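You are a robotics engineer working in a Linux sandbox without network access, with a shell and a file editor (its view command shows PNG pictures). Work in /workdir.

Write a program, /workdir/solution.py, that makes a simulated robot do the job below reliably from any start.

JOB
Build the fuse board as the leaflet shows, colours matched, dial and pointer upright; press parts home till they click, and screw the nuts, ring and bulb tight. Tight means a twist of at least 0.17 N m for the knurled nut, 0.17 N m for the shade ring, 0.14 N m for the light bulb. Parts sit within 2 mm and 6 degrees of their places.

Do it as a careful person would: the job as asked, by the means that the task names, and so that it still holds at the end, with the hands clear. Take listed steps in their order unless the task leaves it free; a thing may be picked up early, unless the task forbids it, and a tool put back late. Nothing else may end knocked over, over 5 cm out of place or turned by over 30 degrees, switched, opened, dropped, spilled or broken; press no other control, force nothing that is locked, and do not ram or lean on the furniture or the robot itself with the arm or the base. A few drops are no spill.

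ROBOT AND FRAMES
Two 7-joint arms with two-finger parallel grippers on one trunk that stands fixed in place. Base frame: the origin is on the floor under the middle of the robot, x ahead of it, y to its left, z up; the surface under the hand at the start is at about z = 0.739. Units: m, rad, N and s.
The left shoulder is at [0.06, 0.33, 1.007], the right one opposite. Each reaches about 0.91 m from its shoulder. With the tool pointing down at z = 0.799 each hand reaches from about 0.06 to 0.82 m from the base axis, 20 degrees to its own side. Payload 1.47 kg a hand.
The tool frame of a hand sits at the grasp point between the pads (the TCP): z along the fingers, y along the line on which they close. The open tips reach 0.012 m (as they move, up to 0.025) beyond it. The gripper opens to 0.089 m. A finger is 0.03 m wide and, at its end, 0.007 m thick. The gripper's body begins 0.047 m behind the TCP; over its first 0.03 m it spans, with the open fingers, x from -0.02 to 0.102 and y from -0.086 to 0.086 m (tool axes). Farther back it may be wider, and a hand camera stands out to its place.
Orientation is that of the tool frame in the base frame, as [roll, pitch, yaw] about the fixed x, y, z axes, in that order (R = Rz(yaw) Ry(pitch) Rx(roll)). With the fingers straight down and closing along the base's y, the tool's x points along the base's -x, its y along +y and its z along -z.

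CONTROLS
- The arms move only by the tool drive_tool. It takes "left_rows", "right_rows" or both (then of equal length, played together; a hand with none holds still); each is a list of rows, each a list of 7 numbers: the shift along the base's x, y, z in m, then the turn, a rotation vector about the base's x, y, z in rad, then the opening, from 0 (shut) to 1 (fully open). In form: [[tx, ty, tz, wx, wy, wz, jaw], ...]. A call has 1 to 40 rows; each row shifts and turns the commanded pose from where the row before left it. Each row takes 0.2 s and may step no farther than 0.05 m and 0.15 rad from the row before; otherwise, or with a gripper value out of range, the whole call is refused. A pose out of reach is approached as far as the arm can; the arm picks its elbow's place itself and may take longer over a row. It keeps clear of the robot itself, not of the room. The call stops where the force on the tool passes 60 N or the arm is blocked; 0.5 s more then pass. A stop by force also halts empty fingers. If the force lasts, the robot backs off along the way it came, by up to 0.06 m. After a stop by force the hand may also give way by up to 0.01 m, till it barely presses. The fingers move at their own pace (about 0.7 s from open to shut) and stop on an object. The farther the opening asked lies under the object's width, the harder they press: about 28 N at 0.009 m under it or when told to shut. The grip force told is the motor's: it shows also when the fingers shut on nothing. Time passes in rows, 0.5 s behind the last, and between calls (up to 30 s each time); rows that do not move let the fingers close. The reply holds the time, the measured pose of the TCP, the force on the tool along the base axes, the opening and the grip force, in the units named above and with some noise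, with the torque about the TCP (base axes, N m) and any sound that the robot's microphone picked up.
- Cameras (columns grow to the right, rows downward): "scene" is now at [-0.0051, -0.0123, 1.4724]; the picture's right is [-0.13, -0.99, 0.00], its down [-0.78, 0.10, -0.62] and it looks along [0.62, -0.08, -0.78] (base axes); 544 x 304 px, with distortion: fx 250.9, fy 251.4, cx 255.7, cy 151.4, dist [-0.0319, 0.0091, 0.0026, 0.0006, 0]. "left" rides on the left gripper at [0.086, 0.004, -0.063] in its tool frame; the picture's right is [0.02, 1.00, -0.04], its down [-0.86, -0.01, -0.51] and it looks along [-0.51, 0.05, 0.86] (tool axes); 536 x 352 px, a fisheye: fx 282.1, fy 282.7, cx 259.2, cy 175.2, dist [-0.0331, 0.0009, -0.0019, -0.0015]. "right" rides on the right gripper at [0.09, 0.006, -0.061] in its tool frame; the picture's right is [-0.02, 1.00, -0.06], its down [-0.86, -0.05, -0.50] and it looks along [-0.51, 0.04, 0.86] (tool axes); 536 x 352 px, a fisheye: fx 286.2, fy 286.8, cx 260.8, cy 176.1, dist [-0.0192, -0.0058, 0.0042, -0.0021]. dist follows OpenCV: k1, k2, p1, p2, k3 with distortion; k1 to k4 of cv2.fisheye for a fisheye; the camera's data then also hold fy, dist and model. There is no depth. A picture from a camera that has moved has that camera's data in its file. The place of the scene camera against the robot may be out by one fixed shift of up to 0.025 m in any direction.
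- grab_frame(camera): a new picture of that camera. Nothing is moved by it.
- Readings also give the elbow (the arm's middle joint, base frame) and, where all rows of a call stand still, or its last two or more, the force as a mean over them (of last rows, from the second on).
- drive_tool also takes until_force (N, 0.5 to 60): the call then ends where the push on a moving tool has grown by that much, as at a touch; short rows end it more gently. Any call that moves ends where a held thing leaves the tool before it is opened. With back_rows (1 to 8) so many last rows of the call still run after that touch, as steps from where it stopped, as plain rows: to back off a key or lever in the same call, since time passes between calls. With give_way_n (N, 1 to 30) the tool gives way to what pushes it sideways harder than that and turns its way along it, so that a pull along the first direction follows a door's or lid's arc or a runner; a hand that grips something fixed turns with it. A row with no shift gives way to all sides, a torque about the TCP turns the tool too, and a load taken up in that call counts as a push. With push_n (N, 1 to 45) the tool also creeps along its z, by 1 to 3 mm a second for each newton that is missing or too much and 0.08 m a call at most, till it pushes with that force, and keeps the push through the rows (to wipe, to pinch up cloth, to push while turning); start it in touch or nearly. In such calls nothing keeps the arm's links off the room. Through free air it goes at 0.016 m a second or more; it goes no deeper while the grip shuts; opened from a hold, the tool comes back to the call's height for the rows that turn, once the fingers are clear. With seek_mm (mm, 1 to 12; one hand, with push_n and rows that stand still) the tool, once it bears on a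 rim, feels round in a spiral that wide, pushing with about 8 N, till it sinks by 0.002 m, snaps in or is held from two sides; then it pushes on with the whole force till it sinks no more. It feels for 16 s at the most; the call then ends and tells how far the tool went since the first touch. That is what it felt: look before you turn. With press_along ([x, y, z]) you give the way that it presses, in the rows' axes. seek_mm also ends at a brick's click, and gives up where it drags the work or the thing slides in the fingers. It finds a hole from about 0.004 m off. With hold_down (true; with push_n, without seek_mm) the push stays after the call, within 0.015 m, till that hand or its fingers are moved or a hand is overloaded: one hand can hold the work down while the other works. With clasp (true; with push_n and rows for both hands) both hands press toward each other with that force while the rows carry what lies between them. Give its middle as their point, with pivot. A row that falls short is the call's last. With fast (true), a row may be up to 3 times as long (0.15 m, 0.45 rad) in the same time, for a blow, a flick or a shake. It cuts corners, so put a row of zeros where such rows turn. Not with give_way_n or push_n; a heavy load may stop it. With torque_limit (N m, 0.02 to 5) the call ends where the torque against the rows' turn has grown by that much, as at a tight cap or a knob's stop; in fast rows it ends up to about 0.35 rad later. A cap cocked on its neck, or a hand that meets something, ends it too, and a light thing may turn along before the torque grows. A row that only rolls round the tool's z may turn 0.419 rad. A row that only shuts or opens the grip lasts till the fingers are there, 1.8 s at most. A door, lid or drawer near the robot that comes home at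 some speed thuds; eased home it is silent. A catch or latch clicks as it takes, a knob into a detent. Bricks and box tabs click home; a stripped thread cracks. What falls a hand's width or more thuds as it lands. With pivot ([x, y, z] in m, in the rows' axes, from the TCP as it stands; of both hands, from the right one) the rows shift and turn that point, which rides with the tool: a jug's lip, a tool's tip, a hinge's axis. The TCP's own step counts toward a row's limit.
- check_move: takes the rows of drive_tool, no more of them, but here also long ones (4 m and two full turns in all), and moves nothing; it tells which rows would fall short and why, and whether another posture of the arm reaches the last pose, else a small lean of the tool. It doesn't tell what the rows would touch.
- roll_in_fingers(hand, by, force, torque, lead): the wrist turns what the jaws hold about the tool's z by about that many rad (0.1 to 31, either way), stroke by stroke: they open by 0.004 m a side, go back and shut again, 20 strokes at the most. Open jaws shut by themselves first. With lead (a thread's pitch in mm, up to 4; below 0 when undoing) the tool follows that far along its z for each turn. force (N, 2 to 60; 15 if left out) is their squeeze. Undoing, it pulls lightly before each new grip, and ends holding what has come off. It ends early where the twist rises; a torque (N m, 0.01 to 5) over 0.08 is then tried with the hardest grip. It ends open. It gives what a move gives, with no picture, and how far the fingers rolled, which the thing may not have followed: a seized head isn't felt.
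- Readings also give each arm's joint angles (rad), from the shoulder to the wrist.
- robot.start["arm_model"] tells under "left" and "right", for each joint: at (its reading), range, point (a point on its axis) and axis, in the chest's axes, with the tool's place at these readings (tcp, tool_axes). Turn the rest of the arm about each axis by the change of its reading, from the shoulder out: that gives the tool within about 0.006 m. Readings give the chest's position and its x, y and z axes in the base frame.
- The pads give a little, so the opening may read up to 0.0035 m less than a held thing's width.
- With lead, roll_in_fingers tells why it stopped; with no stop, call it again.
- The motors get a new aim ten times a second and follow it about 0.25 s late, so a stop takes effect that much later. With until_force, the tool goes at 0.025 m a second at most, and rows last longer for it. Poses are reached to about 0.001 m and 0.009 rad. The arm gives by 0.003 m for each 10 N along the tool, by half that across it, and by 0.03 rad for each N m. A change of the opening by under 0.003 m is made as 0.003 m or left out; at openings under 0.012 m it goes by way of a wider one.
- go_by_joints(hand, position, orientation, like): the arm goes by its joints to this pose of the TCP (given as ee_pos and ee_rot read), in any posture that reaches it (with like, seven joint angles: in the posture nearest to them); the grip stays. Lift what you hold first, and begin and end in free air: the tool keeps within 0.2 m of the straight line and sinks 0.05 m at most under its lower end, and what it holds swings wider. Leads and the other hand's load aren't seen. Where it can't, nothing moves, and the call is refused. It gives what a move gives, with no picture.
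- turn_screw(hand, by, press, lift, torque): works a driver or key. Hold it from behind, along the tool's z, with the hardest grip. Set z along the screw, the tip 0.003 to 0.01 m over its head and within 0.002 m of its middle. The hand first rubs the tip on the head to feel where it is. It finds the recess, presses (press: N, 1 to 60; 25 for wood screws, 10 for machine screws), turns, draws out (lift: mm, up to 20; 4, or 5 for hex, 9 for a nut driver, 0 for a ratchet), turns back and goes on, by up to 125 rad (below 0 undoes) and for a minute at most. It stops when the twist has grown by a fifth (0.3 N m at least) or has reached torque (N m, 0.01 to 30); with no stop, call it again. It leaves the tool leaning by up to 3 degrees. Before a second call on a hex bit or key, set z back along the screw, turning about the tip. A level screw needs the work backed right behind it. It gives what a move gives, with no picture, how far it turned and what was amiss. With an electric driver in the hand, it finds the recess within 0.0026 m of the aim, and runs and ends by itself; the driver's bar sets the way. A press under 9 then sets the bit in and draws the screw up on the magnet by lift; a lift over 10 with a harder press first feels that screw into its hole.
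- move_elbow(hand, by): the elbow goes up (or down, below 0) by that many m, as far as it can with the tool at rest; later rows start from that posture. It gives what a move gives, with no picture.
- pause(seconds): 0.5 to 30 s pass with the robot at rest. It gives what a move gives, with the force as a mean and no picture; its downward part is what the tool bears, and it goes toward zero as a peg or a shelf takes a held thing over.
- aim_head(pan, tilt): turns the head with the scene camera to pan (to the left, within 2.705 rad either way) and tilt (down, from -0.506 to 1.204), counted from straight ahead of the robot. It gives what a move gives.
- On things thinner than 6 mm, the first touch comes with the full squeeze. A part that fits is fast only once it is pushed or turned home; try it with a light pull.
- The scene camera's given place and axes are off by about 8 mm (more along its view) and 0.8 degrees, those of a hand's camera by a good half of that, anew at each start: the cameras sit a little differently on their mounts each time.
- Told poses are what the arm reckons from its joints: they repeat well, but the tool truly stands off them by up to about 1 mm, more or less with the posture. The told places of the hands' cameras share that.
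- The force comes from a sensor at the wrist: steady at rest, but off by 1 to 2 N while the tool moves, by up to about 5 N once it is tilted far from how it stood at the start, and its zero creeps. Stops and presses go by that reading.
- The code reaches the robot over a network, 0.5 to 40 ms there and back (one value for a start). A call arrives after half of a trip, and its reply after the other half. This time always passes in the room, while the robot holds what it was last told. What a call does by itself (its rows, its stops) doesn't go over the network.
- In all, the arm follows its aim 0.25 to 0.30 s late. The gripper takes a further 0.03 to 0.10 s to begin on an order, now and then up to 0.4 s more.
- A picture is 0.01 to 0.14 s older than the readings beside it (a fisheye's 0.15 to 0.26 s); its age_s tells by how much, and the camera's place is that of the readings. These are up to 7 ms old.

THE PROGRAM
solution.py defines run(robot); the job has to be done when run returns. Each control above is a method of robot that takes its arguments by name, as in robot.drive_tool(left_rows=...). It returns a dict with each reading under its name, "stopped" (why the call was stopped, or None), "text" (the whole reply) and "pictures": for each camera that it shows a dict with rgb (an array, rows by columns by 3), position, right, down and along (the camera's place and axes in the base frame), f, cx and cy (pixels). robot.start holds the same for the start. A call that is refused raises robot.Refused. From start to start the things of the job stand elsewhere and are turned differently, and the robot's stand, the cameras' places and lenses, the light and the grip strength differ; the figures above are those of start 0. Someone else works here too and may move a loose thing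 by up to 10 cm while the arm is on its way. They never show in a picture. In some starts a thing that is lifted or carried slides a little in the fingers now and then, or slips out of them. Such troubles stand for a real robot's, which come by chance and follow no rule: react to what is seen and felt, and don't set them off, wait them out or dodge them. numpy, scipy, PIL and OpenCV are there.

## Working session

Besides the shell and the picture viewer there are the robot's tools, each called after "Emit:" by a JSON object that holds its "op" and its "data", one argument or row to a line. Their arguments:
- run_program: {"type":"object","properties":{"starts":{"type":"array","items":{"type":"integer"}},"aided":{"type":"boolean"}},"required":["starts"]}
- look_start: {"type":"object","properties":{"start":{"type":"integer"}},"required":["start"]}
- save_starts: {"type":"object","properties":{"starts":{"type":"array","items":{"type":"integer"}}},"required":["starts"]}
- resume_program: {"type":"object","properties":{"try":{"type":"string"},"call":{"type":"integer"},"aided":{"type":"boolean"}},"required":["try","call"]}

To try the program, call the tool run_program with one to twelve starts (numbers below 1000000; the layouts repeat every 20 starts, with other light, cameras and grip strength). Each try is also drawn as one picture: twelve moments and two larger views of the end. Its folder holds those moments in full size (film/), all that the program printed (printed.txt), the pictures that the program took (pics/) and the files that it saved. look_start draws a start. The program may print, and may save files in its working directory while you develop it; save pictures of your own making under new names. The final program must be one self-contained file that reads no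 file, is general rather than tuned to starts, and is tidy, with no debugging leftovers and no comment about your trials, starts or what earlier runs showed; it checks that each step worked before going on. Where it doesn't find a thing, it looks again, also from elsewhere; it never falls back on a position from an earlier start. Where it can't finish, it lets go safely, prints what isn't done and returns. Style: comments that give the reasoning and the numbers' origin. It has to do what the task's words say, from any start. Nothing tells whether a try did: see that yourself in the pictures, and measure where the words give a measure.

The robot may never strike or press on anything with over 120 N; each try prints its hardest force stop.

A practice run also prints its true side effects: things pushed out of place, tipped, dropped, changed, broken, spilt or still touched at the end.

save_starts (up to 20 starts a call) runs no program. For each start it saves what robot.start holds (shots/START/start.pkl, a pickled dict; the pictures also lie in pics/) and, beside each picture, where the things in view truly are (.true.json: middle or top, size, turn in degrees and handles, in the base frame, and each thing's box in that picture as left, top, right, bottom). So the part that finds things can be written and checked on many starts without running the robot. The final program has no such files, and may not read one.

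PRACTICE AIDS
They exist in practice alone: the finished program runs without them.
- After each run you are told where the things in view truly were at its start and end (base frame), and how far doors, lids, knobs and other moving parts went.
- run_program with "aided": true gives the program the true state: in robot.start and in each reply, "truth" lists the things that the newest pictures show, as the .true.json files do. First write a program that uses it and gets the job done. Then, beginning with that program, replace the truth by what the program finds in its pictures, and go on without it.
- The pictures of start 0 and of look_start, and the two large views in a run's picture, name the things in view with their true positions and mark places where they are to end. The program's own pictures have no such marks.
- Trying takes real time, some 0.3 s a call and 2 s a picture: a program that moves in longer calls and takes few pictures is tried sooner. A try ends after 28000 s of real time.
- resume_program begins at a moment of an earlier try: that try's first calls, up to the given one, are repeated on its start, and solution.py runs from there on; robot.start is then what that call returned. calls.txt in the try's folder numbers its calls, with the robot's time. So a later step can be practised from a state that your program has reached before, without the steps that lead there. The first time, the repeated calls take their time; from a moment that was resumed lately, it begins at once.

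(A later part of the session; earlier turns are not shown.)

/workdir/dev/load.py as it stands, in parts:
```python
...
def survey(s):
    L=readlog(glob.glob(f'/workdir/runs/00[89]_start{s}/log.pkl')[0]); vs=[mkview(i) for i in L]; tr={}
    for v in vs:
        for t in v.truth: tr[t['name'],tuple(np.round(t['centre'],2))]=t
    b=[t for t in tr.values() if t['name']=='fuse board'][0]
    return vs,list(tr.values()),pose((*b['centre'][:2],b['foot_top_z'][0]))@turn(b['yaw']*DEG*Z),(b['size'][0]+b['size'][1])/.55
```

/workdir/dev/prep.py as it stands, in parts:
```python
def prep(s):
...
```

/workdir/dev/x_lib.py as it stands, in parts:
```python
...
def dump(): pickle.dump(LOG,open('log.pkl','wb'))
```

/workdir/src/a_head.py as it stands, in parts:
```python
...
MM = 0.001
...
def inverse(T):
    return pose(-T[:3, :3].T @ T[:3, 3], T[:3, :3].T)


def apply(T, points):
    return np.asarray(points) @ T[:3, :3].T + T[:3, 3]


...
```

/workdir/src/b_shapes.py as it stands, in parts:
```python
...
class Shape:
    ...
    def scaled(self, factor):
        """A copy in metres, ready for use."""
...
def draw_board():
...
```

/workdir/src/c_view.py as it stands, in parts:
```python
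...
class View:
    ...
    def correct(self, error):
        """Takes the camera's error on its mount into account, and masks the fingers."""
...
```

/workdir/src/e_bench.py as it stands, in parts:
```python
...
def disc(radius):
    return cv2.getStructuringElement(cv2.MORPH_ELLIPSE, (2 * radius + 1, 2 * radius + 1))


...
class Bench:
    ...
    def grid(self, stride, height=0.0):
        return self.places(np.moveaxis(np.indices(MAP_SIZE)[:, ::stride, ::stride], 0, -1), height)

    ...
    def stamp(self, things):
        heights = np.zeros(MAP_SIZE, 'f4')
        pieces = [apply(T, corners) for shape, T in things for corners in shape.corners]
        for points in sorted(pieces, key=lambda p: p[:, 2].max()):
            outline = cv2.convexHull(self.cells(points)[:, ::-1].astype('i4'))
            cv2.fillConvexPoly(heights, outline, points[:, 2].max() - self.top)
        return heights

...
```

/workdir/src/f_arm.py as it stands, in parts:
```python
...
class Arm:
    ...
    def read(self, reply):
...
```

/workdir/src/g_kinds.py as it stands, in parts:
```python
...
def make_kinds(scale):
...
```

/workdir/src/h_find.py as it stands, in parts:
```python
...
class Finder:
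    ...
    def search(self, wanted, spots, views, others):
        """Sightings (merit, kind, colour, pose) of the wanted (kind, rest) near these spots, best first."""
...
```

```bash
cd /workdir && cat src/e_bench.py src/f_arm.py
```

```text
# ---------------------------------------------------------------------------------------------
# The room that the arms have: a height map of the bench, the wall on its left, the other arm.

CELL = 2.5 * MM
MAP_CORNER, MAP_SIZE = np.array([0.1, -0.85]), (420, 680)
TALLEST = 0.30      # the leaflet

# Balls that hold the left arm's links, as (x, y, z, radius) in the frames of the elbow, the wrist
# and the tool; measured in the head's pictures. The right arm is their mirror image.
ELBOW_BALLS = np.array([(0, 0, 0, 0.065), (0, 0.08, 0, 0.065), (-0.07, 0.08, 0.02, 0.07),
                        (-0.078, 0.03, 0.11, 0.06), (-0.078, 0, 0.2, 0.05), (-0.078, -0.02, 0.28, 0.06)])
WRIST_BALLS = np.array([(0, -0.02, 0, 0.06), (0, 0.05, -0.03, 0.06), (-0.06, 0.035, -0.03, 0.06),
                        (-0.076, 0, 0.02, 0.05), (-0.076, 0, 0.07, 0.045)])
HAND_BALLS = np.array([(0, 0, -0.1, 0.075), (0.075, 0, -0.07, 0.045), (0, 0, -0.02, 0.06)])


def disc(radius):
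    return cv2.getStructuringElement(cv2.MORPH_ELLIPSE, (2 * radius + 1, 2 * radius + 1))


def carried(frames, points):
    """The points as each of a stack of frames carries them."""
    return points @ frames[:, :3, :3].transpose(0, 2, 1) + frames[:, None, :3, 3]


def finger_points(gap):
    # Sections of a finger: distance from its tip, thickness, half width (mm).
    sections = ((0, 7, 15), (8, 9, 15), (16, 11, 15), (27, 14, 15), (42, 22, 16), (58, 33, 18), (75, 42, 20))
    return np.array([(x * half * MM, side * (gap / 2 + y * MM), fingertip(gap) - back * MM)
                     for back, thickness, half in sections for y in (0, thickness)
                     for x in (-1, -0.5, 0, 0.5, 1) for side in (-1, 1)])


# Points 8 mm inside the gripper's body and its camera.
BODY_POINTS = np.vstack([circle(12) * (0.032, 0.047, 0) + z * Z for z in (-0.06, -0.09, -0.12, -0.15)]
                        + list(itertools.product((0.055, 0.075, 0.096), (-0.015, 0.015), (-0.055, -0.1))))


def arm_balls(side, joints):
    """Centres (for each posture) and radii of the arm's balls; the hand's three come last."""
    frames, mirror = link_frames(side, joints), (1, 1 if side == 'left' else -1, 1)
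    balls = (ELBOW_BALLS, WRIST_BALLS, HAND_BALLS)
    return (np.concatenate([carried(T, b[:, :3] * mirror) for T, b in zip(frames, balls)], 1),
            np.vstack(balls)[:, 3])


class Bench:
    def __init__(self):
        self.top = 0.739        # as the task tells it, till it is measured
        self.wall = None        # normal and offset
        self.wood = {}          # the wood's tones in each camera
        self.clear = np.full(MAP_SIZE, TALLEST, 'f4')       # the least height seen through
        self.maps = None

    def places(self, cells, height=0.0):
        return np.insert(MAP_CORNER + cells * CELL, 2, self.top + height, axis=-1)

    def cells(self, points):
        return ((points[..., :2] - MAP_CORNER) / CELL).round().astype('i4').clip(0, np.subtract(MAP_SIZE, 1))

    def grid(self, stride, height=0.0):
        return self.places(np.moveaxis(np.indices(MAP_SIZE)[:, ::stride, ::stride], 0, -1), height)

    def learn_wood(self, views):
        """Most of the bench before the robot is bare, and wood is warmer than what lies on it."""
        near = self.grid(3)
        near = near[(np.abs(near[..., :2] - (0.45, -0.05)) < (0.12, 0.4)).all(2)]
        for side in {view.side for view in views}:
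            tones = np.vstack([sample(v.tones, v.project(near))[v.shows(v.project(near))]
                               for v in views if v.side == side])
            warmth = tones[:, 0] + tones[:, 1]
            wood = np.median(tones[warmth > np.median(warmth)], 0)
            for _ in range(3):
                wood = np.median(tones[np.linalg.norm((tones - wood)[:, :2], axis=1) < 0.12], 0)
            self.wood[side] = wood

    def bare(self, view):
        """The pixels that show bare wood: its hue, no edge, and part of a large patch."""
        hue = np.linalg.norm((view.tones - self.wood[view.side])[..., :2], axis=2)
        slope = np.sqrt(sum(cv2.Sobel(view.tones, -1, i, 1 - i) ** 2 for i in (0, 1)).sum(2)) / 8
        mask = ((cv2.blur(hue, (3, 3)) < 0.11) & (slope < 0.055) & (view.valid > 0)).astype('u1')
        _, labels, stats, _ = cv2.connectedComponentsWithStats(cv2.morphologyEx(mask, cv2.MORPH_OPEN, disc(2)))
        return ((labels > 0) & (stats[labels, cv2.CC_STAT_AREA] > 400)).astype('u1')

    def carve(self, view):
        """Where bare wood shows through a place, nothing stands that high."""
        bare = self.bare(view)
        for height in (0, 0.015, 0.03, 0.045, 0.06, 0.08):
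            cells = np.argwhere(self.clear > height + MM)
            cells = cells[np.abs(cells - self.cells(view.eye)).max(1) < 0.6 / CELL]
            seen = sample(bare, view.project(self.places(cells, height))) > 0
            self.clear[tuple(cells[seen].T)] = height

    def find_wall(self):
        """The wall runs along the wood's left edge, some 2 cm beyond it."""
        wood = cv2.morphologyEx((self.clear == 0).astype('u1'), cv2.MORPH_OPEN, disc(4))
        rows = np.flatnonzero(wood.any(1))[::2]
        edge = self.places(np.c_[rows, MAP_SIZE[1] - 1 - wood[rows, ::-1].argmax(1)])
        normals = circle(720)[130:231]
        offsets = normals @ edge.T
        beyond = offsets[:, None, :] - offsets[:, :, None]
        support = (np.exp(-(beyond / (5 * MM)) ** 2) - 2 * (beyond > 12 * MM)).sum(2)
        i, j = np.unravel_index(support.argmax(), support.shape)
        self.wall = normals[i], max(offsets[i, j], normals[i] @ SHOULDER['left'] + 0.1) + 0.015

    def stamp(self, things):
        heights = np.zeros(MAP_SIZE, 'f4')
        pieces = [apply(T, corners) for shape, T in things for corners in shape.corners]
        for points in sorted(pieces, key=lambda p: p[:, 2].max()):
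            outline = cv2.convexHull(self.cells(points)[:, ::-1].astype('i4'))
            cv2.fillConvexPoly(heights, outline, points[:, 2].max() - self.top)
        return heights

    def furnish(self, things):
        """Makes the height maps, widened for fingers, gripper and arm, with these (shape, pose)."""
        known = self.stamp(things)
        self.clear[cv2.dilate(known, disc(5)) > 0] = 0
        # What was never seen through is taken to rise from its outline as steeply as the leaflet.
        inside = cv2.distanceTransform((self.clear > 0).astype('u1'), cv2.DIST_L2, 3) * CELL
        fine = cv2.dilate(np.maximum(known, np.minimum(self.clear, 0.05 + 1.7 * inside)), disc(1))
        self.maps = fine, cv2.dilate(fine, disc(4)), cv2.dilate(fine, disc(4), iterations=5)

    def headroom(self, points, level):
        cells = self.cells(points)
        over = points[..., 2] - self.top - self.maps[level][cells[..., 0], cells[..., 1]]
        return np.minimum(over, self.wall[1] - points @ self.wall[0])

    def hand_room(self, tools, gap, level=0):
        """The least clearance of the gripper at each of these poses."""
        return np.minimum(self.headroom(carried(tools, finger_points(gap)), level).min(1),
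                          self.headroom(carried(tools, BODY_POINTS), 1).min(1) - 11 * MM)

    def arm_room(self, arm, joints):
        """The least clearance of the links, for each posture, to the room and the rest of the robot."""
        centres, radii = arm_balls(arm.side, joints)
        room = (self.headroom(centres[:, :-3], 2) - radii[:-3]).min(1)
        others, sizes = arm_balls(arm.other.side, arm.other.joints)
        posts = [SHOULDER[side] - drop * Z for side in SHOULDER for drop in (0, 0.1, 0.2)]
        others, sizes = np.vstack([others[0], posts]), np.r_[sizes + 0.02, np.full(6, 0.085)]
        apart = np.linalg.norm(centres[:, :, None] - others, axis=3) - radii[:, None] - sizes
        return np.minimum(room, apart.min((1, 2)))


# ---------------------------------------------------------------------------------------------
# Moving one arm.

def tool_down(yaw, lean=0.0):
    """The tool pointing down with its camera towards yaw, its fingers leaning to that side."""
    return turn(yaw * Z) @ turn(np.pi * X) @ turn(lean * Y)


class Arm:
    def __init__(self, robot, side, bench):
        self.robot, self.side, self.bench, self.other = robot, side, bench, None
        # The left elbow has to lean away from the wall.
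        self.swivels = (0.3, 0.7, 1.1) if side == 'left' else (0.0,)
        self.jaw, self.camera_error = 1.0, np.eye(4)
        self.read(robot.start)
        self.camera = inverse(self.tool) @ self.view(robot.start).told

    def read(self, reply):
        def value(name):
            return np.array(reply[f'{self.side}_{name}'])

        self.tool = pose(value('ee_pos'), Rotation.from_euler('xyz', value('ee_rot')).as_matrix())
        self.joints, self.gap, self.force = value('joint angles'), value('finger_gap'), value('ft_force')
        self.stopped, self.text = reply.get('stopped'), reply.get('text', '')
        self.reply = reply  # DEV

    def call(self, control, **arguments):
        try:
            self.read(getattr(self.robot, control)(**arguments))
        except self.robot.Refused as refusal:
            raise Trouble(f'{control} was refused: {refusal}') from None
        log_call(self, control, arguments)  # DEV

    def view(self, reply):
        return View(reply['pictures'][self.side], self.side, self.tool, self.gap, self.camera_error)

    def look(self):
        # A picture is up to 0.26 s old, so the arm has to stand first.
        self.drive()
        reply = self.robot.grab_frame(camera=self.side)
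        log_picture(self, reply)  # DEV
        return self.view(reply)

    def drive(self, shift=(0, 0, 0), spin=(0, 0, 0), gap=None, step=0.03, rows=1, **options):
        """A straight move in equal rows."""
        if gap is not None:
            self.jaw = float(np.clip(gap / FULL_GAP, 0, 1))
        rows = int(max(rows, np.ceil(np.linalg.norm(shift) / step), np.ceil(np.linalg.norm(spin) / 0.1)))
        row = [*map(float, np.r_[shift, spin] / rows), self.jaw]
        self.call('drive_tool', **{self.side + '_rows': [row] * rows}, **options)

    def move(self, goal, **options):
        self.drive(goal[:3, 3] - self.tool[:3, 3], turn_of(goal @ inverse(self.tool)), **options)

    def postures(self, tools):
        """Joint angles that reach each pose with the links clear; NaN where there are none."""
        joints = np.full((len(tools), 7), np.nan)
        for bend, swivel in itertools.product((1, -1), self.swivels):
            wanted = np.flatnonzero(np.isnan(joints[:, 0]))
            found = joint_angles(self.side, tools[wanted], swivel, bend)
            # With a nearly straight wrist, a short move of the tool would whirl the forearm.
            good = np.abs(found[:, 5]) > 0.2
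            good[good] = self.bench.arm_room(self, found[good]) > 0
            joints[wanted[good]] = found[good]
        return joints

    def way_is_clear(self, start, end, load):
        joints = np.linspace(start, end, 3 + int(np.abs(end - start).max() / 0.06))
        tools = link_frames(self.side, joints)[2]
        rooms = [self.bench.arm_room(self, joints), self.bench.hand_room(tools, self.gap, 1) - 0.012]
        if load is not None:
            rooms.append(self.bench.headroom(carried(tools, load), 1).min(1) - 0.012)
        # An end that is already tight may be left, or reached, without coming any closer.
        free = all(room.min() > min(0, room[0], room[-1]) - 2 * MM for room in rooms)
        path = tools[:, :3, 3]
        line = np.linspace(path[0], path[-1], 20)
        astray = np.linalg.norm(path[:, None] - line, axis=2).min(1).max()
        return free and astray < 0.18 and path[:, 2].min() > line[:, 2].min() - 0.04

    def travel(self, joints, load=None):
        """Goes to a posture by the joints, over as few and as low way points as keep it clear.

        load: points of a held part, in the tool's frame.
        """
        start, stops = self.joints, []
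        goal = link_frames(self.side, joints)[2][0]
        if not self.way_is_clear(start, joints, load):
            halfway = link_frames(self.side, (start + joints) / 2)[2][0]
            ready = pose(SHOULDER[self.side] * (1, 0.5, 1) + (0.36, 0, 0.03))
            tools = [nudged(T, lift * Z + back * unit(SHOULDER[self.side] - T[:3, 3]))
                     for lift, back in ((0.03, 0), (0.06, 0), (0.1, 0.02), (0.17, 0.08))
                     for T in (halfway, self.tool, goal)]
            ways = self.postures(np.array(tools + [ready @ tool_down(yaw) for yaw in (0, -1.6, 1.6)]))
            ways = [(start + joints) / 2, *ways[~np.isnan(ways[:, 0])]]
            ways = [q for q in ways if self.stands_clear(q, load)]
            firsts = [q for q in ways if self.way_is_clear(start, q, load)]
            lasts = [q for q in ways if self.way_is_clear(q, joints, load)]
            routes = itertools.chain(([a] for a in firsts for b in lasts if a is b),
                                     ([a, b] for a in firsts for b in lasts if self.way_is_clear(a, b, load)))
            stops = next(routes, None)
            if stops is None:
                raise Trouble('no clear way')
        for q in [*stops, joints]:
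            T = link_frames(self.side, q)[2][0]
            self.call('go_by_joints', hand=self.side, position=T[:3, 3].tolist(), like=q.tolist(),
                      orientation=Rotation.from_matrix(T[:3, :3]).as_euler('xyz').tolist())
            if self.stopped:
                raise Trouble(f'the way was cut short: {self.stopped}')

    def stands_clear(self, joints, load):
        tool = link_frames(self.side, joints)[2]
        return (self.bench.arm_room(self, joints)[0] > 0 and self.bench.hand_room(tool, self.gap, 1)[0] > 0.012
                and (load is None or self.bench.headroom(carried(tool, load), 1).min() > 0.012))

    def go_to_best(self, tools, costs):
        """Goes to the cheapest of these poses that it can, counting the joints' way as a cost."""
        joints = self.postures(tools)
        costs = costs + 0.04 * np.abs(joints - self.joints).max(1)
        costs[np.isnan(costs) | (self.bench.hand_room(tools, FULL_GAP, 1) < 0.02)] = np.inf
        for i in np.argsort(costs)[:min(6, np.isfinite(costs).sum())]:
            with contextlib.suppress(Trouble):
                return self.travel(joints[i])
        raise Trouble('no pose within reach')

    def park(self):
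        """Draws the hand back before its own shoulder, out of the other's way."""
        side = np.sign(SHOULDER[self.side][1])
        places = [(0.3, side * y, 1.08) for y in (0.48, 0.42, 0.36, 0.3, 0.24)]
        if np.linalg.norm(self.tool[:3, 3] - places, axis=1).min() > 0.01:
            self.go_to_best(np.array([pose(at) @ tool_down(0) for at in places]), np.arange(5.0))

    def look_at(self, point, span, jitter=0.0):
        """A picture of a point, from as steeply above and as near to span away as the arm can."""
        tools, costs = [], []
        outward = np.arctan2(*(point - SHOULDER[self.side])[1::-1])
        for slant, yaw in [(0, 0), *itertools.product((0.2, 0.4, 0.6, 0.8), (-0.5, 0, 0.5))]:
            sight = pose(point) @ tool_down(outward + yaw, slant)
            for roll, farther in itertools.product(np.arange(-3, 5) * np.pi / 4, (0, 0.04, 0.08, 0.13)):
                # The picture's up is the tool's x.
                tools.append(sight @ pose(-(span + farther) * Z) @ turn((roll + np.pi / 2) * Z))
                costs.append(slant ** 2 + 3 * farther + 0.02 * abs(roll))
        costs = np.array(costs) + jitter * CHANCE.random(len(costs))
        self.go_to_best(np.array(tools) @ inverse(self.camera), costs)
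        return self.look()
```

```bash
cd /workdir && cat src/g_kinds.py src/h_find.py; cat dev/load.py dev/prep.py dev/build.py dev/dev_log.py
```

```text
# ---------------------------------------------------------------------------------------------
# The kinds of parts: how each can lie, and how it looks then.

ROUND, HALF_TURN, ONE_WAY = 0, 2, 1      # symmetry about the upright axis
PIXEL = 1.5 * MM                         # of a template


class Kind:
    def __init__(self, name, drawing, scale, symmetry, tips=(), lies=0):
        """tips: (axis, degrees) by which the part can lie tipped over; lies: how it usually does."""
        self.name, self.shape, self.symmetry, self.lies = name, drawing.scaled(scale), symmetry, lies
        self.tinted = (self.shape.skin[:, 7] == TINT).any()
        self.rests = [self.resting(turn(axis * angle * DEG)) for axis, angle in ((Z, 0), *tips)]
        self.templates = {}

    def resting(self, T):
        """The part, turned as in T, on the plane z = 0 with its middle over the origin."""
        T = pose(-T[:3, :3] @ self.shape.middle, T[:3, :3])
        return nudged(T, -apply(T, self.shape.outer)[:, 2].min() * Z)

    def looks(self, rest, slant):
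        """Poses and templates for an eye that leans by slant towards x.

        A template lists (layer, row, column) of 40 skin, 40 edge and 16 background samples.
        """
        if (rest, slant) not in self.templates:
            axes = turn(slant * Y)[:3, :3]
            eye = 0.28 * axes[:, 2] + AIM_HEIGHT * Z

            def flat(points):
                p = (points - eye) @ axes
                return p[:, :2] * -0.28 / p[:, 2:] / PIXEL

            def evenly(weights):
                return np.searchsorted(np.cumsum(weights) / weights.sum(), np.arange(0.5, 40) / 40)

            steps = 2 * int(self.shape.radius / (2 * MM))
            yaws = np.arange(steps) * 2 * np.pi / steps
            if abs(self.rests[rest][2, 2]) > 0.99:
                yaws = yaws[:steps // self.symmetry if self.symmetry else 1]
            poses, templates = [turn(yaw * Z) @ self.rests[rest] for yaw in yaws], []
            for T in poses:
                skin, areas, paints = self.shape.skin_seen(apply(inverse(T), eye))
                points, strokes = self.shape.edges_seen(apply(inverse(T), eye))
                edges = flat(apply(T, points))
                ways = flat(apply(T, points + strokes)) - edges
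                layers = EDGE_LAYER + np.round(np.arctan2(*ways.T) * 6 / np.pi) % 6
                templates.append(np.vstack([
                    np.c_[paints, flat(apply(T, skin))][evenly(areas)],
                    np.c_[layers, edges][evenly(np.linalg.norm(ways, axis=1))],
                    np.c_[np.full(16, GROUND), around(edges, 4 * MM / PIXEL)]]))
            self.templates[rest, slant] = poses, np.round(templates).astype('i4')
        return self.templates[rest, slant]


def around(points, margin):
    """Sixteen points just outside the convex outline of these."""
    hull = cv2.convexHull((points[:, None] + margin * circle(8)[:, :2]).reshape(-1, 2).astype('f4'))[:, 0]
    hull = np.vstack([hull, hull[0]])
    along = np.r_[0, np.cumsum(np.linalg.norm(np.diff(hull, axis=0), axis=1))]
    return np.stack([np.interp(np.arange(16) / 16 * along[-1], along, c) for c in hull.T], 1)


def make_kinds(scale):
    side, over = (Y, 90), (Y, 180)
    return {name: Kind(name, drawing, scale, *rest) for name, drawing, *rest in (
        ('cable bush', draw_bush(), ROUND, (side, (Y, 70), over)),
        ('pilot lamp', draw_lamp(), ROUND, ((Y, 79), (Y, 102), over), 1),
        ('selector knob', draw_knob(), ONE_WAY, ((Y, 121), (Y, -121), (X, 96), (X, -70), over)),
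        ('voltmeter', draw_meter(), ONE_WAY, (side, (Y, 77), over)),
        ('fuse base', draw_base(), HALF_TURN, (side, over, (X, 90))),
        ('fuse carrier', draw_carrier(), HALF_TURN, (side, (Y, 76), (Y, 103), over), 1),
        ('neutral block', draw_block(), HALF_TURN, (side,)),
        ('brass link', draw_link(), HALF_TURN, (side, (X, 164))),
        ('knurled nut', draw_nut(), ROUND, (side, over)),
        ('lamp holder', draw_holder(), ROUND, ((Y, 110), (Y, 42), side, over)),
        ('shade ring', draw_ring(), ROUND, (side,)),
        ('light bulb', draw_bulb(), ROUND, ((Y, 78),), 1))}


# ---------------------------------------------------------------------------------------------
# Finding things in the pictures.

RED, YELLOW, BLUE = 'red', 'yellow', 'blue'
GROUND, EDGE_LAYER = ANY + 1, ANY + 2       # the layers that follow the paints'
AIM_HEIGHT = 0.015                          # about the middle of a part

# Mean and spread of each paint's tones, less the panel's in the same camera.
TONES = {WHITE: ((0.15, 0.12, 0.1), (0.05, 0.08, 0.35)), BLACK: ((0.13, 0.05, -1.0), (0.06, 0.09, 0.35)),
         BRASS: ((0.36, 0.7, -0.55), (0.06, 0.15, 0.3)), BROWN: ((0.5, 0.4, -1.15), (0.1, 0.12, 0.3)),
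         STEEL: ((0.14, 0.08, -0.1), (0.05, 0.08, 0.4)), PANEL: ((0, 0, 0), (0.03, 0.03, 0.25)),
         RED: ((1.2, 0.15, -0.7), (0.35, 0.12, 0.35)), YELLOW: ((0.4, 1.2, -0.5), (0.1, 0.4, 0.35)),
         BLUE: ((-0.35, -0.55, -0.6), (0.2, 0.22, 0.35))}


def likelihood(tones, mean, spread):
    """A density with long tails, as shade and blur often carry a pixel far from its paint."""
    far = (tones - np.float32(mean)) / np.float32(spread)
    return (1 + dot(far, far) / 6) ** -4.5 / np.prod(spread)


class Finder:
    def __init__(self, bench):
        self.bench, self.panel = bench, {}

    def find_board(self, views):
        """A rough pose and size: the panel is the one large thing with a cool colour."""
        grid = self.bench.grid(2, PANEL_TOP * MM)
        tones, weights = 0, 1e-9
        for view in views:
            pixels = view.project(grid)
            weight = view.shows(pixels)[..., None] * unit(view.eye - grid)[..., 2:] ** 6
            tones, weights = tones + weight * (sample(view.tones, pixels) - self.bench.wood[view.side]), weights + weight
        tones = (tones / weights).astype('f4')
        broad = cv2.medianBlur((tones * 100 + 150).clip(0, 255).astype('u1'), 29) / 100 - 1.5
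        within = (np.abs(grid[..., 0] - 0.55) < 0.25) & (grid @ self.bench.wall[0] < self.bench.wall[1] - 0.1)
        redness = np.where(within & (grid[..., 1] > -0.45), cv2.blur(broad[..., 0], (15, 15)), 9)
        seed = np.unravel_index(redness.argmin(), redness.shape)
        mask = np.linalg.norm((tones - broad[seed]) / (0.075, 0.11, 0.6), axis=2) < 1
        labels = cv2.connectedComponents(cv2.morphologyEx(mask.astype('u1'), cv2.MORPH_OPEN, disc(2)))[1]
        near = labels[(np.linalg.norm(grid - grid[seed], axis=2) < 0.1) & (labels > 0)]
        if not len(near):
            raise Trouble('the board is not in sight')
        middle, size, angle = cv2.minAreaRect(grid[labels == np.bincount(near).argmax()][:, :2].astype('f4'))
        T = pose((*middle, self.bench.top)) @ turn((angle + 90 * (size[0] < size[1])) * DEG * Z)
        scale = (sum(size) + 0.01) / sum(BOARD_SIZE) / MM
        # The coloured patches tell which edge is the top.
        patches = np.array([(x + dx, PATCH_Y, 0) for x in WAYS for dx in (-8, 0, 8)]) * scale * MM
        colour = np.linalg.norm((tones - broad[seed])[..., :2], axis=2)
        return max((T, T @ turn(np.pi * Z)),
                   key=lambda T: colour[tuple(self.bench.cells(apply(T, patches)).T // 2)].sum()), scale

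    def tones_of(self, shape, T, views, paint):
        """The tones of the pixels that show this paint of the shape."""
        tones = []
        for view in views:
            points, _, paints = shape.skin_seen(apply(inverse(T), view.eye))
            pixels = view.project(apply(T, points[paints == paint]))
            tones.append(sample(view.tones, pixels)[view.shows(pixels)] - self.panel.get(view.side, 0))
        return np.vstack(tones)

    def learn_panel(self, board, T, views):
        self.panel = {side: np.median(self.tones_of(board, T, [v for v in views if v.side == side], PANEL), 0)
                      for side in self.bench.wood}

    @staticmethod
    def colour(tones):
        """The tint whose hue these tones, on the whole, depart from white by."""
        hue = (tones[:, :2] - TONES[WHITE][0][:2]).sum(0)
        return max((RED, YELLOW, BLUE), key=lambda c: hue @ unit(np.subtract(TONES[c][0], TONES[WHITE][0])[:2]))

    def paint_layers(self, tones, side):
        """For each paint, and for the ground, how much these tones speak for it (0 to 1)."""
        wood = likelihood(tones, self.bench.wood[side] - 0.1 * Z, (0.03, 0.04, 0.3))
        p = {paint: likelihood(tones - self.panel[side], *TONES[paint]) for paint in TONES}
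        p[TINT], p[ANY] = p[RED] + p[YELLOW] + p[BLUE], 3.0
        ground = wood + p[PANEL]
        return np.array([p[k] / (p[k] + (wood if k == PANEL else ground) + 3) for k in range(GROUND)]
                        + [ground / (ground + 3)], 'f4')

    def merit(self, shape, T, views, others=()):
        """How well the pictures agree with the shape at T (0 to 1): colours, edges, surroundings."""
        sums, totals = np.zeros(3), np.full(3, 1e-9)
        for view in views:
            points, areas, paints = shape.skin_seen(apply(inverse(T), view.eye))
            pixels = view.project(apply(T, points))
            areas = areas * (view.shows(pixels) & ~view.hidden(apply(T, points), others)) / areas.sum()
            edges, strokes = view.outline(shape, T, others)
            if len(edges) < 8:
                continue
            ends = view.project(edges)
            ways = view.project(edges + strokes) - ends
            size = view.focal[0] * MM / np.linalg.norm(view.eye - T[:3, 3])
            miss, plain = view.nearest_edges(ends, unit(ways)[:, ::-1] * (1, -1), 2.5)
            lengths = np.linalg.norm(ways, axis=1)
            ring = around(ends, 2 + 2.5 * size)
            layers = self.paint_layers(sample(view.tones, np.vstack([pixels, ring])), view.side)
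            weights = areas, lengths / lengths.sum() * areas.sum(), view.shows(ring)
            values = (layers[paints, np.arange(len(paints))],
                      plain * np.exp(-(miss / (1 + 0.5 * size)) ** 2), layers[GROUND, -16:])
            sums += [w @ v for w, v in zip(weights, values)]
            totals += [w.sum() for w in weights]
        self.terms = sums / totals  # DEV
        return sums / totals @ (0.4, 0.45, 0.15) * min(1, totals[0] / 0.3)

    @staticmethod
    def best_views(point, views, others, count):
        """The pictures that show this place nearest, steepest and least covered."""
        places = point + np.vstack([0.03 * circle(8), 0.012 * circle(8)])
        worth = [np.mean(v.shows(v.project(places)) & ~v.hidden(places, others)) ** 3
                 * (v.eye[2] - point[2]) / np.linalg.norm(v.eye - point) ** 2.5 for v in views]
        return [views[i] for i in np.argsort(worth)[::-1][:count] if worth[i] > max(0.2, 0.4 * max(worth))]

    def scan(self, view, spot, wanted):
        """The best template of each (kind, rest) within 2 cm of a spot: (score, kind, rest, pose)."""
        sight = unit(view.eye - spot - AIM_HEIGHT * Z)
        facing, slant = turn(np.arctan2(sight[1], sight[0]) * Z), np.arccos(sight[2])
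        axes = (facing @ turn(slant * Y))[:3, :2].T * PIXEL
        pixels = view.project(spot + AIM_HEIGHT * Z + np.moveaxis(np.mgrid[-64:65, -64:65], 0, -1) @ axes)
        rgb = cv2.GaussianBlur(sample(view.rgb, pixels).astype('f4'), (0, 0), 0.7)
        across, down = (cv2.Sobel(rgb, -1, i, 1 - i) / 4 for i in (1, 0))
        rises = np.array([np.linalg.norm(down * c - across * s, axis=2) for c, s, _ in circle(12)[:6]])
        rises *= (rises / (rises.max(0) + 1)) ** 4
        layers = np.vstack([self.paint_layers(sample(view.tones, pixels), view.side), rises / (rises + 14)])
        layers = (np.where(view.shows(pixels), layers, 0.35) * 255).astype('u1')
        windows = np.lib.stride_tricks.sliding_window_view(layers, (29, 29), (1, 2))
        for kind, rest in wanted:
            poses, t = kind.looks(rest, round(slant / 0.2) * 0.2)
            scores = windows[t[..., 0], t[..., 1] + 50, t[..., 2] + 50].sum(1, dtype='u2')
            i, *place = np.unravel_index(scores.argmax(), scores.shape)
            shift = np.subtract(place, 14) @ axes
            yield scores.max() / 96 / 255, kind, rest, pose(spot + shift - sight * shift[2] / sight[2]) @ facing @ poses[i]

    def search(self, wanted, spots, views, others):
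        """Sightings (merit, kind, colour, pose) of the wanted (kind, rest) near these spots, best first."""
        guesses = [guess for spot in spots for view in self.best_views(spot + AIM_HEIGHT * Z, views, others, 1)
                   for guess in self.scan(view, spot, wanted)]
        tried, sightings = {pair: [] for pair in wanted}, []
        for score, kind, rest, T in sorted(guesses, key=lambda g: -g[0]):
            before = tried[kind, rest]
            if score > 0.35 and len(before) < 10 and all(distance(T, U) > 0.01 for U in before):
                before.append(T)
                best = self.best_views(apply(T, kind.shape.middle), views, others, 3)
                if best:
                    sightings.append(self.examine(kind, T, best, others))
                    sightings[-1] += (score, self.terms)  # DEV
        return sorted(sightings, key=lambda s: -s[0])

    def examine(self, kind, T, views, others):
        size = views[0].focal[0] * MM / np.linalg.norm(views[0].eye - T[:3, 3])
        T = fit(kind.shape, T, views, FLAT, np.maximum(2, size * np.array([3.5, 2.5, 2, 1.5, 1])), others)
        colour = self.colour(self.tones_of(kind.shape, T, views, TINT)) if kind.tinted else None
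        return self.merit(kind.shape, T, views, others), kind, colour, T
import os
os.environ['OPENBLAS_NUM_THREADS']='1'
import glob,pickle,sys,time,json
for _f in sorted(glob.glob('/workdir/src/[a-y]_*.py')): exec(compile(open(_f).read(),_f,'exec'))
np.set_printoptions(precision=4,suppress=True,linewidth=160)
def overlay(view,items,k=3,crop=None,size=None,mask=False):
    im=view.rgb[...,::-1].copy(); im=(255*(im/255)**.75).astype('u1')
    if mask: im[view.valid==0,2]=120
    x0=y0=0
    if crop is not None:
        c=view.project(crop[0]); h=int(crop[1]*view.focal[0]/np.linalg.norm(crop[0]-view.eye))+2
        x0,y0=int(c[0])-h,int(c[1])-h; k=size/(2*h)
        im=cv2.warpAffine(im,np.array([[1,0,-x0],[0,1,-y0]],float),(2*h,2*h)); im=cv2.resize(im,(size,size),interpolation=cv2.INTER_CUBIC)
    else: im=cv2.resize(im,None,fx=k,fy=k,interpolation=cv2.INTER_CUBIC)
    for sh,T in items:
        for p in view.project(view.outline(sh,T)[0]):
            x,y=((p-(x0,y0)+.5)*k-.5).round().astype(int); cv2.circle(im,(int(x),int(y)),1 if k>2.5 else 0,(0,255,0),-1)
    return im[::-1,::-1].copy()
def sheet(ims,cols,out='/workdir/v/a.png'):
    h=max(i.shape[0] for i in ims); w=max(i.shape[1] for i in ims)
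    M=np.zeros((-(-len(ims)//cols)*h,cols*w,3),np.uint8)
    for k,i in enumerate(ims): M[k//cols*h:k//cols*h+i.shape[0],k%cols*w:k%cols*w+i.shape[1]]=i if i.ndim==3 else i[...,None]
    cv2.imwrite(out,M)
def toolpose(rep,n): return pose(rep[n+'_ee_pos'],Rotation.from_euler('xyz',rep[n+'_ee_rot']).as_matrix())
def readlog(path):
    out=[]
    with open(path,'rb') as f:
        while True:
            try: out.append(pickle.load(f))
            except EOFError: return out
def mkview(item):
    side,g,r,err=item; v=View(g['pictures'][side],side,toolpose(r,side),r[side+'_finger_gap'],err); v.truth=g.get('truth',[]); return v
def survey(s):
    L=readlog(glob.glob(f'/workdir/runs/00[89]_start{s}/log.pkl')[0]); vs=[mkview(i) for i in L]; tr={}
    for v in vs:
        for t in v.truth: tr[t['name'],tuple(np.round(t['centre'],2))]=t
    b=[t for t in tr.values() if t['name']=='fuse board'][0]
    return vs,list(tr.values()),pose((*b['centre'][:2],b['foot_top_z'][0]))@turn(b['yaw']*DEG*Z),(b['size'][0]+b['size'][1])/.55
def prep(s):
    vs,tr,B,k=survey(s)
    L=[v for v in vs if v.side=='left'][:-2]; R=[v for v in vs if v.side=='right']; R=R[:7]; vs=L+R
    bench=Bench(); bench.learn_wood(vs)
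    for v in vs: bench.carve(v)
    bench.find_wall()
    E={'left':rough_camera_error(L),'right':rough_camera_error(R)}; E0=dict(E)
    for v in vs: v.correct(E[v.side])
    F=Finder(bench); B1,k1=F.find_board(vs); B2,k2=calibrate(B1,k1,vs,E)
    info=(((B1-B)[:2,3]/MM).round(),(turn_of(B1@inverse(B))[2]/DEG).round(1),round(k1/k,3),((B2-B)[:3,3]/MM).round(1),round(k2/k,4),*[((E[n]-E0[n])[:3,3]/MM).round() for n in E])
    bench.top=B2[2,3]; bench.clear[:]=TALLEST
    for v in vs: bench.carve(v)
    bench.find_wall(); board=draw_board().scaled(k2); F.learn_panel(board,B2,vs)
    return vs,tr,bench,F,board,B2,k2,info
import sys,glob
# build.py final | build.py dev [extra files] | build.py only letters extra
mode=sys.argv[1]
files=sorted(glob.glob('/workdir/src/[a-z]_*.py')); extra=sys.argv[2:]
if mode=='only': files=[f for f in files if f.split('/')[-1][0] in extra[0]]; extra=extra[1:]
s=''.join(open(f).read() for f in files+extra)
if mode=='final': s=''.join(l for l in s.splitlines(True) if not l.rstrip().endswith('# DEV'))
compile(s,'solution.py','exec')
open('/workdir/solution.py','w').write(s); print(len(s.splitlines()),'lines')


import pickle, time, os
np.set_printoptions(precision=4, suppress=True, linewidth=200)
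PLAIN = ('clock', 'left_', 'right_', 'chest', 'head pan', 'left joints', 'right joints', 'stops so far', 'stopped in row', 'hardest press')
T0 = time.time()
NPIC = [0]
def say(*a):
    print('   ', *a, flush=True)
def log_call(arm, control, k):
    rep = arm.reply
    extra = [l for l in rep['text'].split('\n') if not l.startswith(PLAIN)]
    opts = {a: b for a, b in k.items() if a not in ('left_rows', 'right_rows', 'hand', 'position', 'orientation', 'like')}
    rows = k.get(arm.side + '_rows')
    if rows: opts['d'] = (np.array(rows)[:, :3].sum(0) / MM).round(1).tolist()
    if 'like' in k and np.abs(arm.joints - k['like']).max() > 0.1: opts['DQ'] = (arm.joints - k['like']).round(2).tolist()
    stop = (rep['stopped'] or '').split(';')[0].replace('the force on the tool changed by as much as was asked', 'FORCE')
    print('%6.1f' % rep['clock'], arm.side[0], control[:5], *['%s=%s' % o for o in opts.items()], (arm.tool[:3, 3] / MM).round(1).tolist(), 'F', rep[arm.side + '_ft_force'],
          'g%.1f' % (arm.gap / MM), stop, *extra, flush=True)
def log_picture(arm, reply):
    with open('log.pkl', 'ab') as f:
        pickle.dump((arm.side, reply, arm.reply, arm.camera_error), f)
    say('picture', NPIC[0], 'real %.0f cpu %.0f' % (time.time() - T0, time.process_time())); NPIC[0] += 1
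    arm.truth = reply.get('truth', [])
```

```bash
cd /workdir && cat dev/ed.py dev/fake.py dev/x2.py dev/show.py; cat > t.py <<'E'
exec(open('/workdir/dev/load.py').read()); exec(open('/workdir/dev/prep.py').read())
s=int(sys.argv[1])
vs,tr,bench,F,board,B,k,info=prep(s)
for t in sorted(tr,key=lambda t:t['name']): print({a:b for a,b in t.items() if a not in('box',)})
print(len(vs),[v.side for v in vs])
E
python3 t.py 0
```

```text
def sub(f,*pairs):
    f='/workdir/'+f; s=open(f).read()
    for a,b in zip(pairs[::2],pairs[1::2]):
        assert s.count(a)==1,(s.count(a),a)
        s=s.replace(a,b)
    open(f,'w').write(s)
def between(f,a,b,new):
    f='/workdir/'+f; s=open(f).read(); assert s.count(a)==1,(s.count(a),a); i=s.index(a); j=s.index(b,i+1) if b else len(s)
    open(f,'w').write(s[:i]+new+s[j:])
# kinematic stand-in for the robot: checks planning only
exec(open('/workdir/solution.py').read())
class Fake:
    class Refused(Exception): pass
    def __init__(s,n):
        s.start=pickle.load(open(f'/workdir/shots/{n}/start.pkl','rb')); s.start['truth']=json.load(open(f'/workdir/shots/{n}/pics/000_scene.true.json'))['things']; s.rep=dict(s.start,stopped=None,text=''); s.n=0
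    def go_by_joints(s,hand,position,orientation,like):
        s.n+=1; s.rep=dict(s.rep); s.rep.update({hand+'_ee_pos':position,hand+'_ee_rot':orientation,hand+'_joint angles':like}); return s.rep
    def drive_tool(s,**k): return s.rep
    def grab_frame(s,camera): return s.start

def run(robot):
    bench=Bench(); L,R=arms=[Arm(robot,s,bench) for s in ('left','right')]; L.other,R.other=R,L
    for a in arms: log_picture(a,robot.start)
    views=[a.view(robot.start) for a in arms]
    bench.learn_wood(views)
    for v in views: bench.carve(v)
    bench.find_wall(); bench.furnish([]); say('wall',bench.wall)
    R.park()
    for a,ys in ((L,(.08,.29,.5)),(R,(-.07,-.27,-.47))):
        for x,y in [(.40,y) for y in ys[::-1]]+[(.72,y) for y in ys]:
            p=np.array([x,y,bench.top])
            if bench.wall[1]-p@bench.wall[0]<0.03: continue
            try: v=a.look_at(p,.32)
            except Trouble as e: say('TROUBLE',p,e); continue
            say(p,v.eye,a.joints)
            bench.carve(v); bench.find_wall(); bench.furnish([])
        B=[t for t in robot.start['truth'] if t['name']=='fuse board'][0]['centre']
        for yaw in (-1.9,1.9):
            tools=np.array([pose((B[0]-dx,B[1],bench.top+h))@tool_down(yaw+dy) for dx in (.05,.1,.15) for h in (.17,.22,.27,.33) for dy in (0,-.4,.4)])
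            try: a.go_to_best(tools,tools[:,2,3]*10); a.look()
            except Trouble as e: say('TROUBLE',e)
        q=a.joints; a.drive((-.03,0,.03)); a.drive((.03,0,-.03)); say('drift',q,a.joints-q)
        a.park()
    say('wall',bench.wall); print('\n'*2500)
import sys,cv2,numpy as np
# show.py out scale cols flip files...
out,sc,cols,flip=sys.argv[1],float(sys.argv[2]),int(sys.argv[3]),int(sys.argv[4])
ims=[]
for f in sys.argv[5:]:
    i=cv2.imread(f)
    if flip: i=i[::-1,::-1]
    i=cv2.resize(i,None,fx=sc,fy=sc,interpolation=cv2.INTER_CUBIC if sc>1 else cv2.INTER_AREA)
    cv2.putText(i,f.split('/')[-1][:-4],(3,12),0,0.4,(0,255,255),1); ims.append(i)
h=max(i.shape[0] for i in ims); w=max(i.shape[1] for i in ims)
rows=-(-len(ims)//cols); M=np.zeros((rows*h,cols*w,3),np.uint8)
for k,i in enumerate(ims): M[k//cols*h:k//cols*h+i.shape[0],k%cols*w:k%cols*w+i.shape[1]]=i
cv2.imwrite(out,M)
{'name': 'blue-marked fuse base', 'centre': [0.759, 0.313, 0.753], 'size': [0.03, 0.074, 0.026], 'yaw': -77.0, 'tilt': 0, 'foot_top_z': [0.739, 0.766]}
{'name': 'blue-marked fuse carrier', 'centre': [0.828, 0.075, 0.752], 'size': [0.025, 0.06, 0.037], 'yaw': -107.0, 'tilt': 90, 'foot_top_z': [0.739, 0.764]}
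{'name': 'brass link', 'centre': [0.442, -0.178, 0.745], 'size': [0.015, 0.079, 0.011], 'yaw': 33.0, 'tilt': 0, 'foot_top_z': [0.739, 0.751]}
{'name': 'cable bush', 'centre': [0.872, -0.539, 0.75], 'size': [0.026, 0.024, 0.02], 'yaw': -16.0, 'tilt': 0, 'foot_top_z': [0.739, 0.76]}
{'name': 'cable bush', 'centre': [0.38, 0.002, 0.75], 'size': [0.026, 0.024, 0.02], 'yaw': 161.0, 'tilt': 0, 'foot_top_z': [0.739, 0.76]}
{'name': 'fuse board', 'centre': [0.677, -0.101, 0.772], 'size': [0.312, 0.208, 0.065], 'yaw': -87.0, 'tilt': 0, 'foot_top_z': [0.739, 0.805]}
{'name': 'neutral block', 'centre': [0.434, 0.261, 0.748], 'size': [0.025, 0.083, 0.017], 'yaw': -15.0, 'tilt': 0, 'foot_top_z': [0.739, 0.756]}
{'name': 'pilot lamp', 'centre': [0.692, 0.17, 0.753], 'size': [0.027, 0.027, 0.036], 'yaw': -145.0, 'tilt': 79, 'foot_top_z': [0.736, 0.769]}
{'name': 'pilot lamp', 'centre': [0.831, 0.0, 0.753], 'size': [0.027, 0.027, 0.036], 'yaw': 74.0, 'tilt': 79, 'foot_top_z': [0.736, 0.769]}
{'name': 'pilot lamp', 'centre': [0.689, 0.1, 0.753], 'size': [0.027, 0.027, 0.036], 'yaw': 31.0, 'tilt': 79, 'foot_top_z': [0.736, 0.769]}
{'name': 'red-marked fuse base', 'centre': [0.647, -0.435, 0.753], 'size': [0.03, 0.074, 0.026], 'yaw': 89.0, 'tilt': 0, 'foot_top_z': [0.739, 0.766]}
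{'name': 'red-marked fuse carrier', 'centre': [0.644, -0.492, 0.752], 'size': [0.025, 0.06, 0.037], 'yaw': 83.0, 'tilt': 90, 'foot_top_z': [0.739, 0.764]}
{'name': 'selector knob', 'centre': [0.475, 0.194, 0.75], 'size': [0.032, 0.034, 0.021], 'yaw': -73.0, 'tilt': 0, 'foot_top_z': [0.739, 0.76]}
{'name': 'voltmeter', 'centre': [0.592, -0.306, 0.755], 'size': [0.051, 0.051, 0.032], 'yaw': -119.0, 'tilt': 0, 'foot_top_z': [0.739, 0.771]}
{'name': 'yellow-marked fuse base', 'centre': [0.663, -0.382, 0.753], 'size': [0.03, 0.074, 0.026], 'yaw': -85.0, 'tilt': 0, 'foot_top_z': [0.739, 0.766]}
{'name': 'yellow-marked fuse carrier', 'centre': [0.612, 0.286, 0.752], 'size': [0.025, 0.06, 0.037], 'yaw': 71.0, 'tilt': 90, 'foot_top_z': [0.739, 0.764]}
12 ['left', 'left', 'left', 'left', 'left', 'right', 'right', 'right', 'right', 'right', 'right', 'right']
```

```bash
cd /workdir && mkdir -p cache && cat > dev/cache.py <<'E'
exec(open('/workdir/dev/load.py').read()); exec(open('/workdir/dev/prep.py').read())
for s in map(int,sys.argv[1:]):
    vs,tr,bench,F,board,B,k,info=prep(s)
    E={v.side:inverse(v.told)@v.pose for v in vs}
    pickle.dump(dict(E=E,B=B,k=k,wood=bench.wood,clear=bench.clear,wall=bench.wall,panel=F.panel),open(f'/workdir/cache/{s}.pkl','wb'))
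E
cat >> dev/prep.py <<'E'
def quick(s):
    vs,tr,B,k=survey(s); c=pickle.load(open(f'/workdir/cache/{s}.pkl','rb'))
    vs=[v for v in vs if v.side=='left'][:-2]+[v for v in vs if v.side=='right'][:7]
    for v in vs: v.correct(c['E'][v.side])
    bench=Bench(); bench.wood,bench.clear,bench.wall,bench.top=c['wood'],c['clear'],c['wall'],c['B'][2,3]
    F=Finder(bench); F.panel=c['panel']
    return vs,tr,bench,F,draw_board().scaled(c['k']),c['B'],c['k']
E
(python3 dev/cache.py 0 1 2 3 4 5 6 7 8 9 & python3 dev/cache.py 10 11 12 13 14 15 16 17 18 19; wait)
cat > t.py <<'E'
exec(open('/workdir/dev/load.py').read()); exec(open('/workdir/dev/prep.py').read())
s=int(sys.argv[1])
vs,tr,bench,F,board,B,k=quick(s)
t0=time.time()
kinds=make_kinds(k)
free=(bench.stamp([(board,B)])==0)
wood=(bench.clear==0)&free
odd=cv2.morphologyEx(((bench.clear>0)&free).astype('u1'),cv2.MORPH_OPEN,disc(1))
good=(cv2.dilate(odd,np.ones((21,21)))>0)&(cv2.blur(wood.astype('f4'),(41,41))>0.05)
spots=bench.grid(16)[good[::16,::16]]
print(len(spots))
S=F.search([(kd,kd.lies) for kd in kinds.values()],spots,vs,[(board,B)])
print(time.time()-t0)
for kd in kinds.values():
    print(kd.name)
    for m,kk,c,T,sc,terms in [x for x in S if x[1] is kd][:5]:
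        p=apply(T,kd.shape.middle); n=min(tr,key=lambda t:np.linalg.norm(p[:2]-t['centre'][:2])); d=np.linalg.norm(p[:2]-n['centre'][:2])
        print('   %.2f %.2f'%(m,sc),terms.round(2),c,p[:2].round(3),(n['name'],round(d/MM)) if d<.04 else '')
E
python3 t.py 0
```

```text
345
6.147377252578735
cable bush
   0.84 0.78 [0.79 0.84 1.  ] None [ 0.872 -0.539] ('cable bush', 0)
   0.84 0.76 [0.82 0.8  1.  ] None [0.379 0.003] ('cable bush', 1)
   0.59 0.61 [0.73 0.55 0.33] None [0.742 0.314] ('blue-marked fuse base', 17)
   0.50 0.68 [0.6  0.33 0.71] None [0.47 0.2 ] ('selector knob', 8)
   0.48 0.58 [0.72 0.27 0.49] None [ 0.607 -0.707] 
pilot lamp
   0.76 0.74 [0.81 0.64 0.98] yellow [0.689 0.101] ('pilot lamp', 1)
   0.72 0.74 [0.84 0.53 0.99] blue [0.831 0.   ] ('pilot lamp', 0)
   0.72 0.72 [0.73 0.62 0.99] red [0.692 0.17 ] ('pilot lamp', 0)
   0.53 0.60 [0.6  0.44 0.65] blue [0.734 0.313] ('blue-marked fuse base', 25)
   0.52 0.60 [0.77 0.28 0.55] blue [ 0.514 -0.703] 
selector knob
   0.82 0.82 [0.85 0.73 1.  ] None [0.473 0.194] ('selector knob', 2)
   0.57 0.63 [0.85 0.38 0.41] None [0.747 0.313] ('blue-marked fuse base', 12)
   0.55 0.63 [0.8  0.37 0.42] None [0.779 0.321] ('blue-marked fuse base', 21)
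   0.53 0.62 [0.64 0.28 1.  ] None [ 0.88  -0.542] ('cable bush', 9)
   0.50 0.60 [0.89 0.17 0.42] None [ 0.248 -0.1  ] 
voltmeter
   0.74 0.78 [0.81 0.61 0.95] None [ 0.592 -0.305] ('voltmeter', 1)
   0.58 0.70 [0.59 0.42 1.  ] None [ 0.47  -0.499] 
   0.57 0.69 [0.73 0.29 0.93] None [ 0.779 -0.36 ] 
   0.56 0.63 [0.92 0.27 0.46] None [ 0.554 -0.712] 
   0.54 0.61 [0.75 0.42 0.38] None [0.896 0.05 ] 
fuse base
   0.83 0.76 [0.72 0.88 0.98] blue [0.759 0.314] ('blue-marked fuse base', 1)
   0.68 0.75 [0.6  0.64 0.98] red [ 0.647 -0.436] ('red-marked fuse base', 1)
   0.67 0.72 [0.59 0.63 0.99] yellow [ 0.662 -0.382] ('yellow-marked fuse base', 1)
   0.64 0.60 [0.77 0.55 0.57] blue [ 0.804 -0.736] 
   0.63 0.58 [0.76 0.54 0.54] blue [ 0.796 -0.796] 
fuse carrier
   0.85 0.84 [0.95 0.71 0.99] red [0.611 0.287] ('yellow-marked fuse carrier', 1)
   0.81 0.86 [0.91 0.68 0.94] blue [0.829 0.076] ('blue-marked fuse carrier', 1)
   0.81 0.89 [0.93 0.65 0.98] red [ 0.644 -0.493] ('red-marked fuse carrier', 1)
   0.62 0.68 [0.83 0.39 0.75] red [0.756 0.311] ('blue-marked fuse base', 4)
   0.61 0.71 [0.83 0.36 0.76] blue [0.763 0.318] ('blue-marked fuse base', 7)
neutral block
   0.92 0.95 [0.98 0.84 1.  ] None [0.434 0.261] ('neutral block', 0)
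   0.72 0.73 [0.98 0.52 0.57] None [ 0.8  -0.74] 
   0.71 0.71 [0.98 0.51 0.58] None [ 0.794 -0.802] 
   0.71 0.71 [0.98 0.52 0.54] None [ 0.797 -0.789] 
   0.69 0.79 [0.81 0.6  0.66] None [0.758 0.311] ('blue-marked fuse base', 2)
brass link
   0.76 0.71 [0.91 0.54 1.  ] None [ 0.442 -0.178] ('brass link', 0)
   0.55 0.56 [0.7  0.3  0.92] None [ 0.451 -0.193] ('brass link', 18)
   0.45 0.50 [0.51 0.24 0.92] None [ 0.425 -0.151] ('brass link', 32)
   0.45 0.46 [0.78 0.24 0.18] None [ 1.058 -0.671] 
   0.39 0.41 [0.39 0.21 0.93] None [ 0.765 -0.481] 
knurled nut
   0.73 0.73 [0.89 0.49 1.  ] None [ 0.889 -0.452] 
   0.66 0.74 [0.69 0.53 1.  ] None [ 0.558 -0.432] 
   0.48 0.52 [0.82 0.23 0.35] None [ 1.062 -0.644] 
   0.47 0.50 [0.61 0.24 0.76] None [ 0.76  -0.481] 
   0.46 0.51 [0.6  0.26 0.73] None [ 0.438 -0.18 ] ('brass link', 5)
lamp holder
   0.78 0.79 [0.82 0.68 1.  ] None [ 0.472 -0.499] 
   0.65 0.63 [0.91 0.49 0.44] None [ 0.801 -0.751] 
   0.65 0.64 [0.9  0.5  0.44] None [ 0.791 -0.836] 
   0.64 0.62 [0.92 0.47 0.42] None [ 0.799 -0.792] 
   0.64 0.61 [0.92 0.43 0.5 ] None [ 0.796 -0.807] 
shade ring
   0.53 0.49 [0.44 0.45 0.99] None [ 0.708 -0.538] 
   0.52 0.47 [0.67 0.34 0.63] None [ 0.187 -0.544] 
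   0.42 0.50 [0.34 0.42 0.64] None [ 0.592 -0.307] ('voltmeter', 1)
   0.41 0.45 [0.31 0.37 0.78] None [0.74  0.312] ('blue-marked fuse base', 19)
   0.41 0.45 [0.28 0.42 0.7 ] None [0.78 0.32] ('blue-marked fuse base', 22)
light bulb
   0.82 0.82 [0.97 0.64 0.99] None [ 0.786 -0.352] 
   0.65 0.73 [0.83 0.45 0.75] None [0.755 0.312] ('blue-marked fuse base', 4)
   0.62 0.72 [0.83 0.37 0.81] None [0.757 0.311] ('blue-marked fuse base', 3)
   0.60 0.73 [0.81 0.36 0.76] None [ 0.658 -0.383] ('yellow-marked fuse base', 5)
   0.60 0.76 [0.85 0.28 0.88] None [ 0.641 -0.495] ('red-marked fuse carrier', 4)
```

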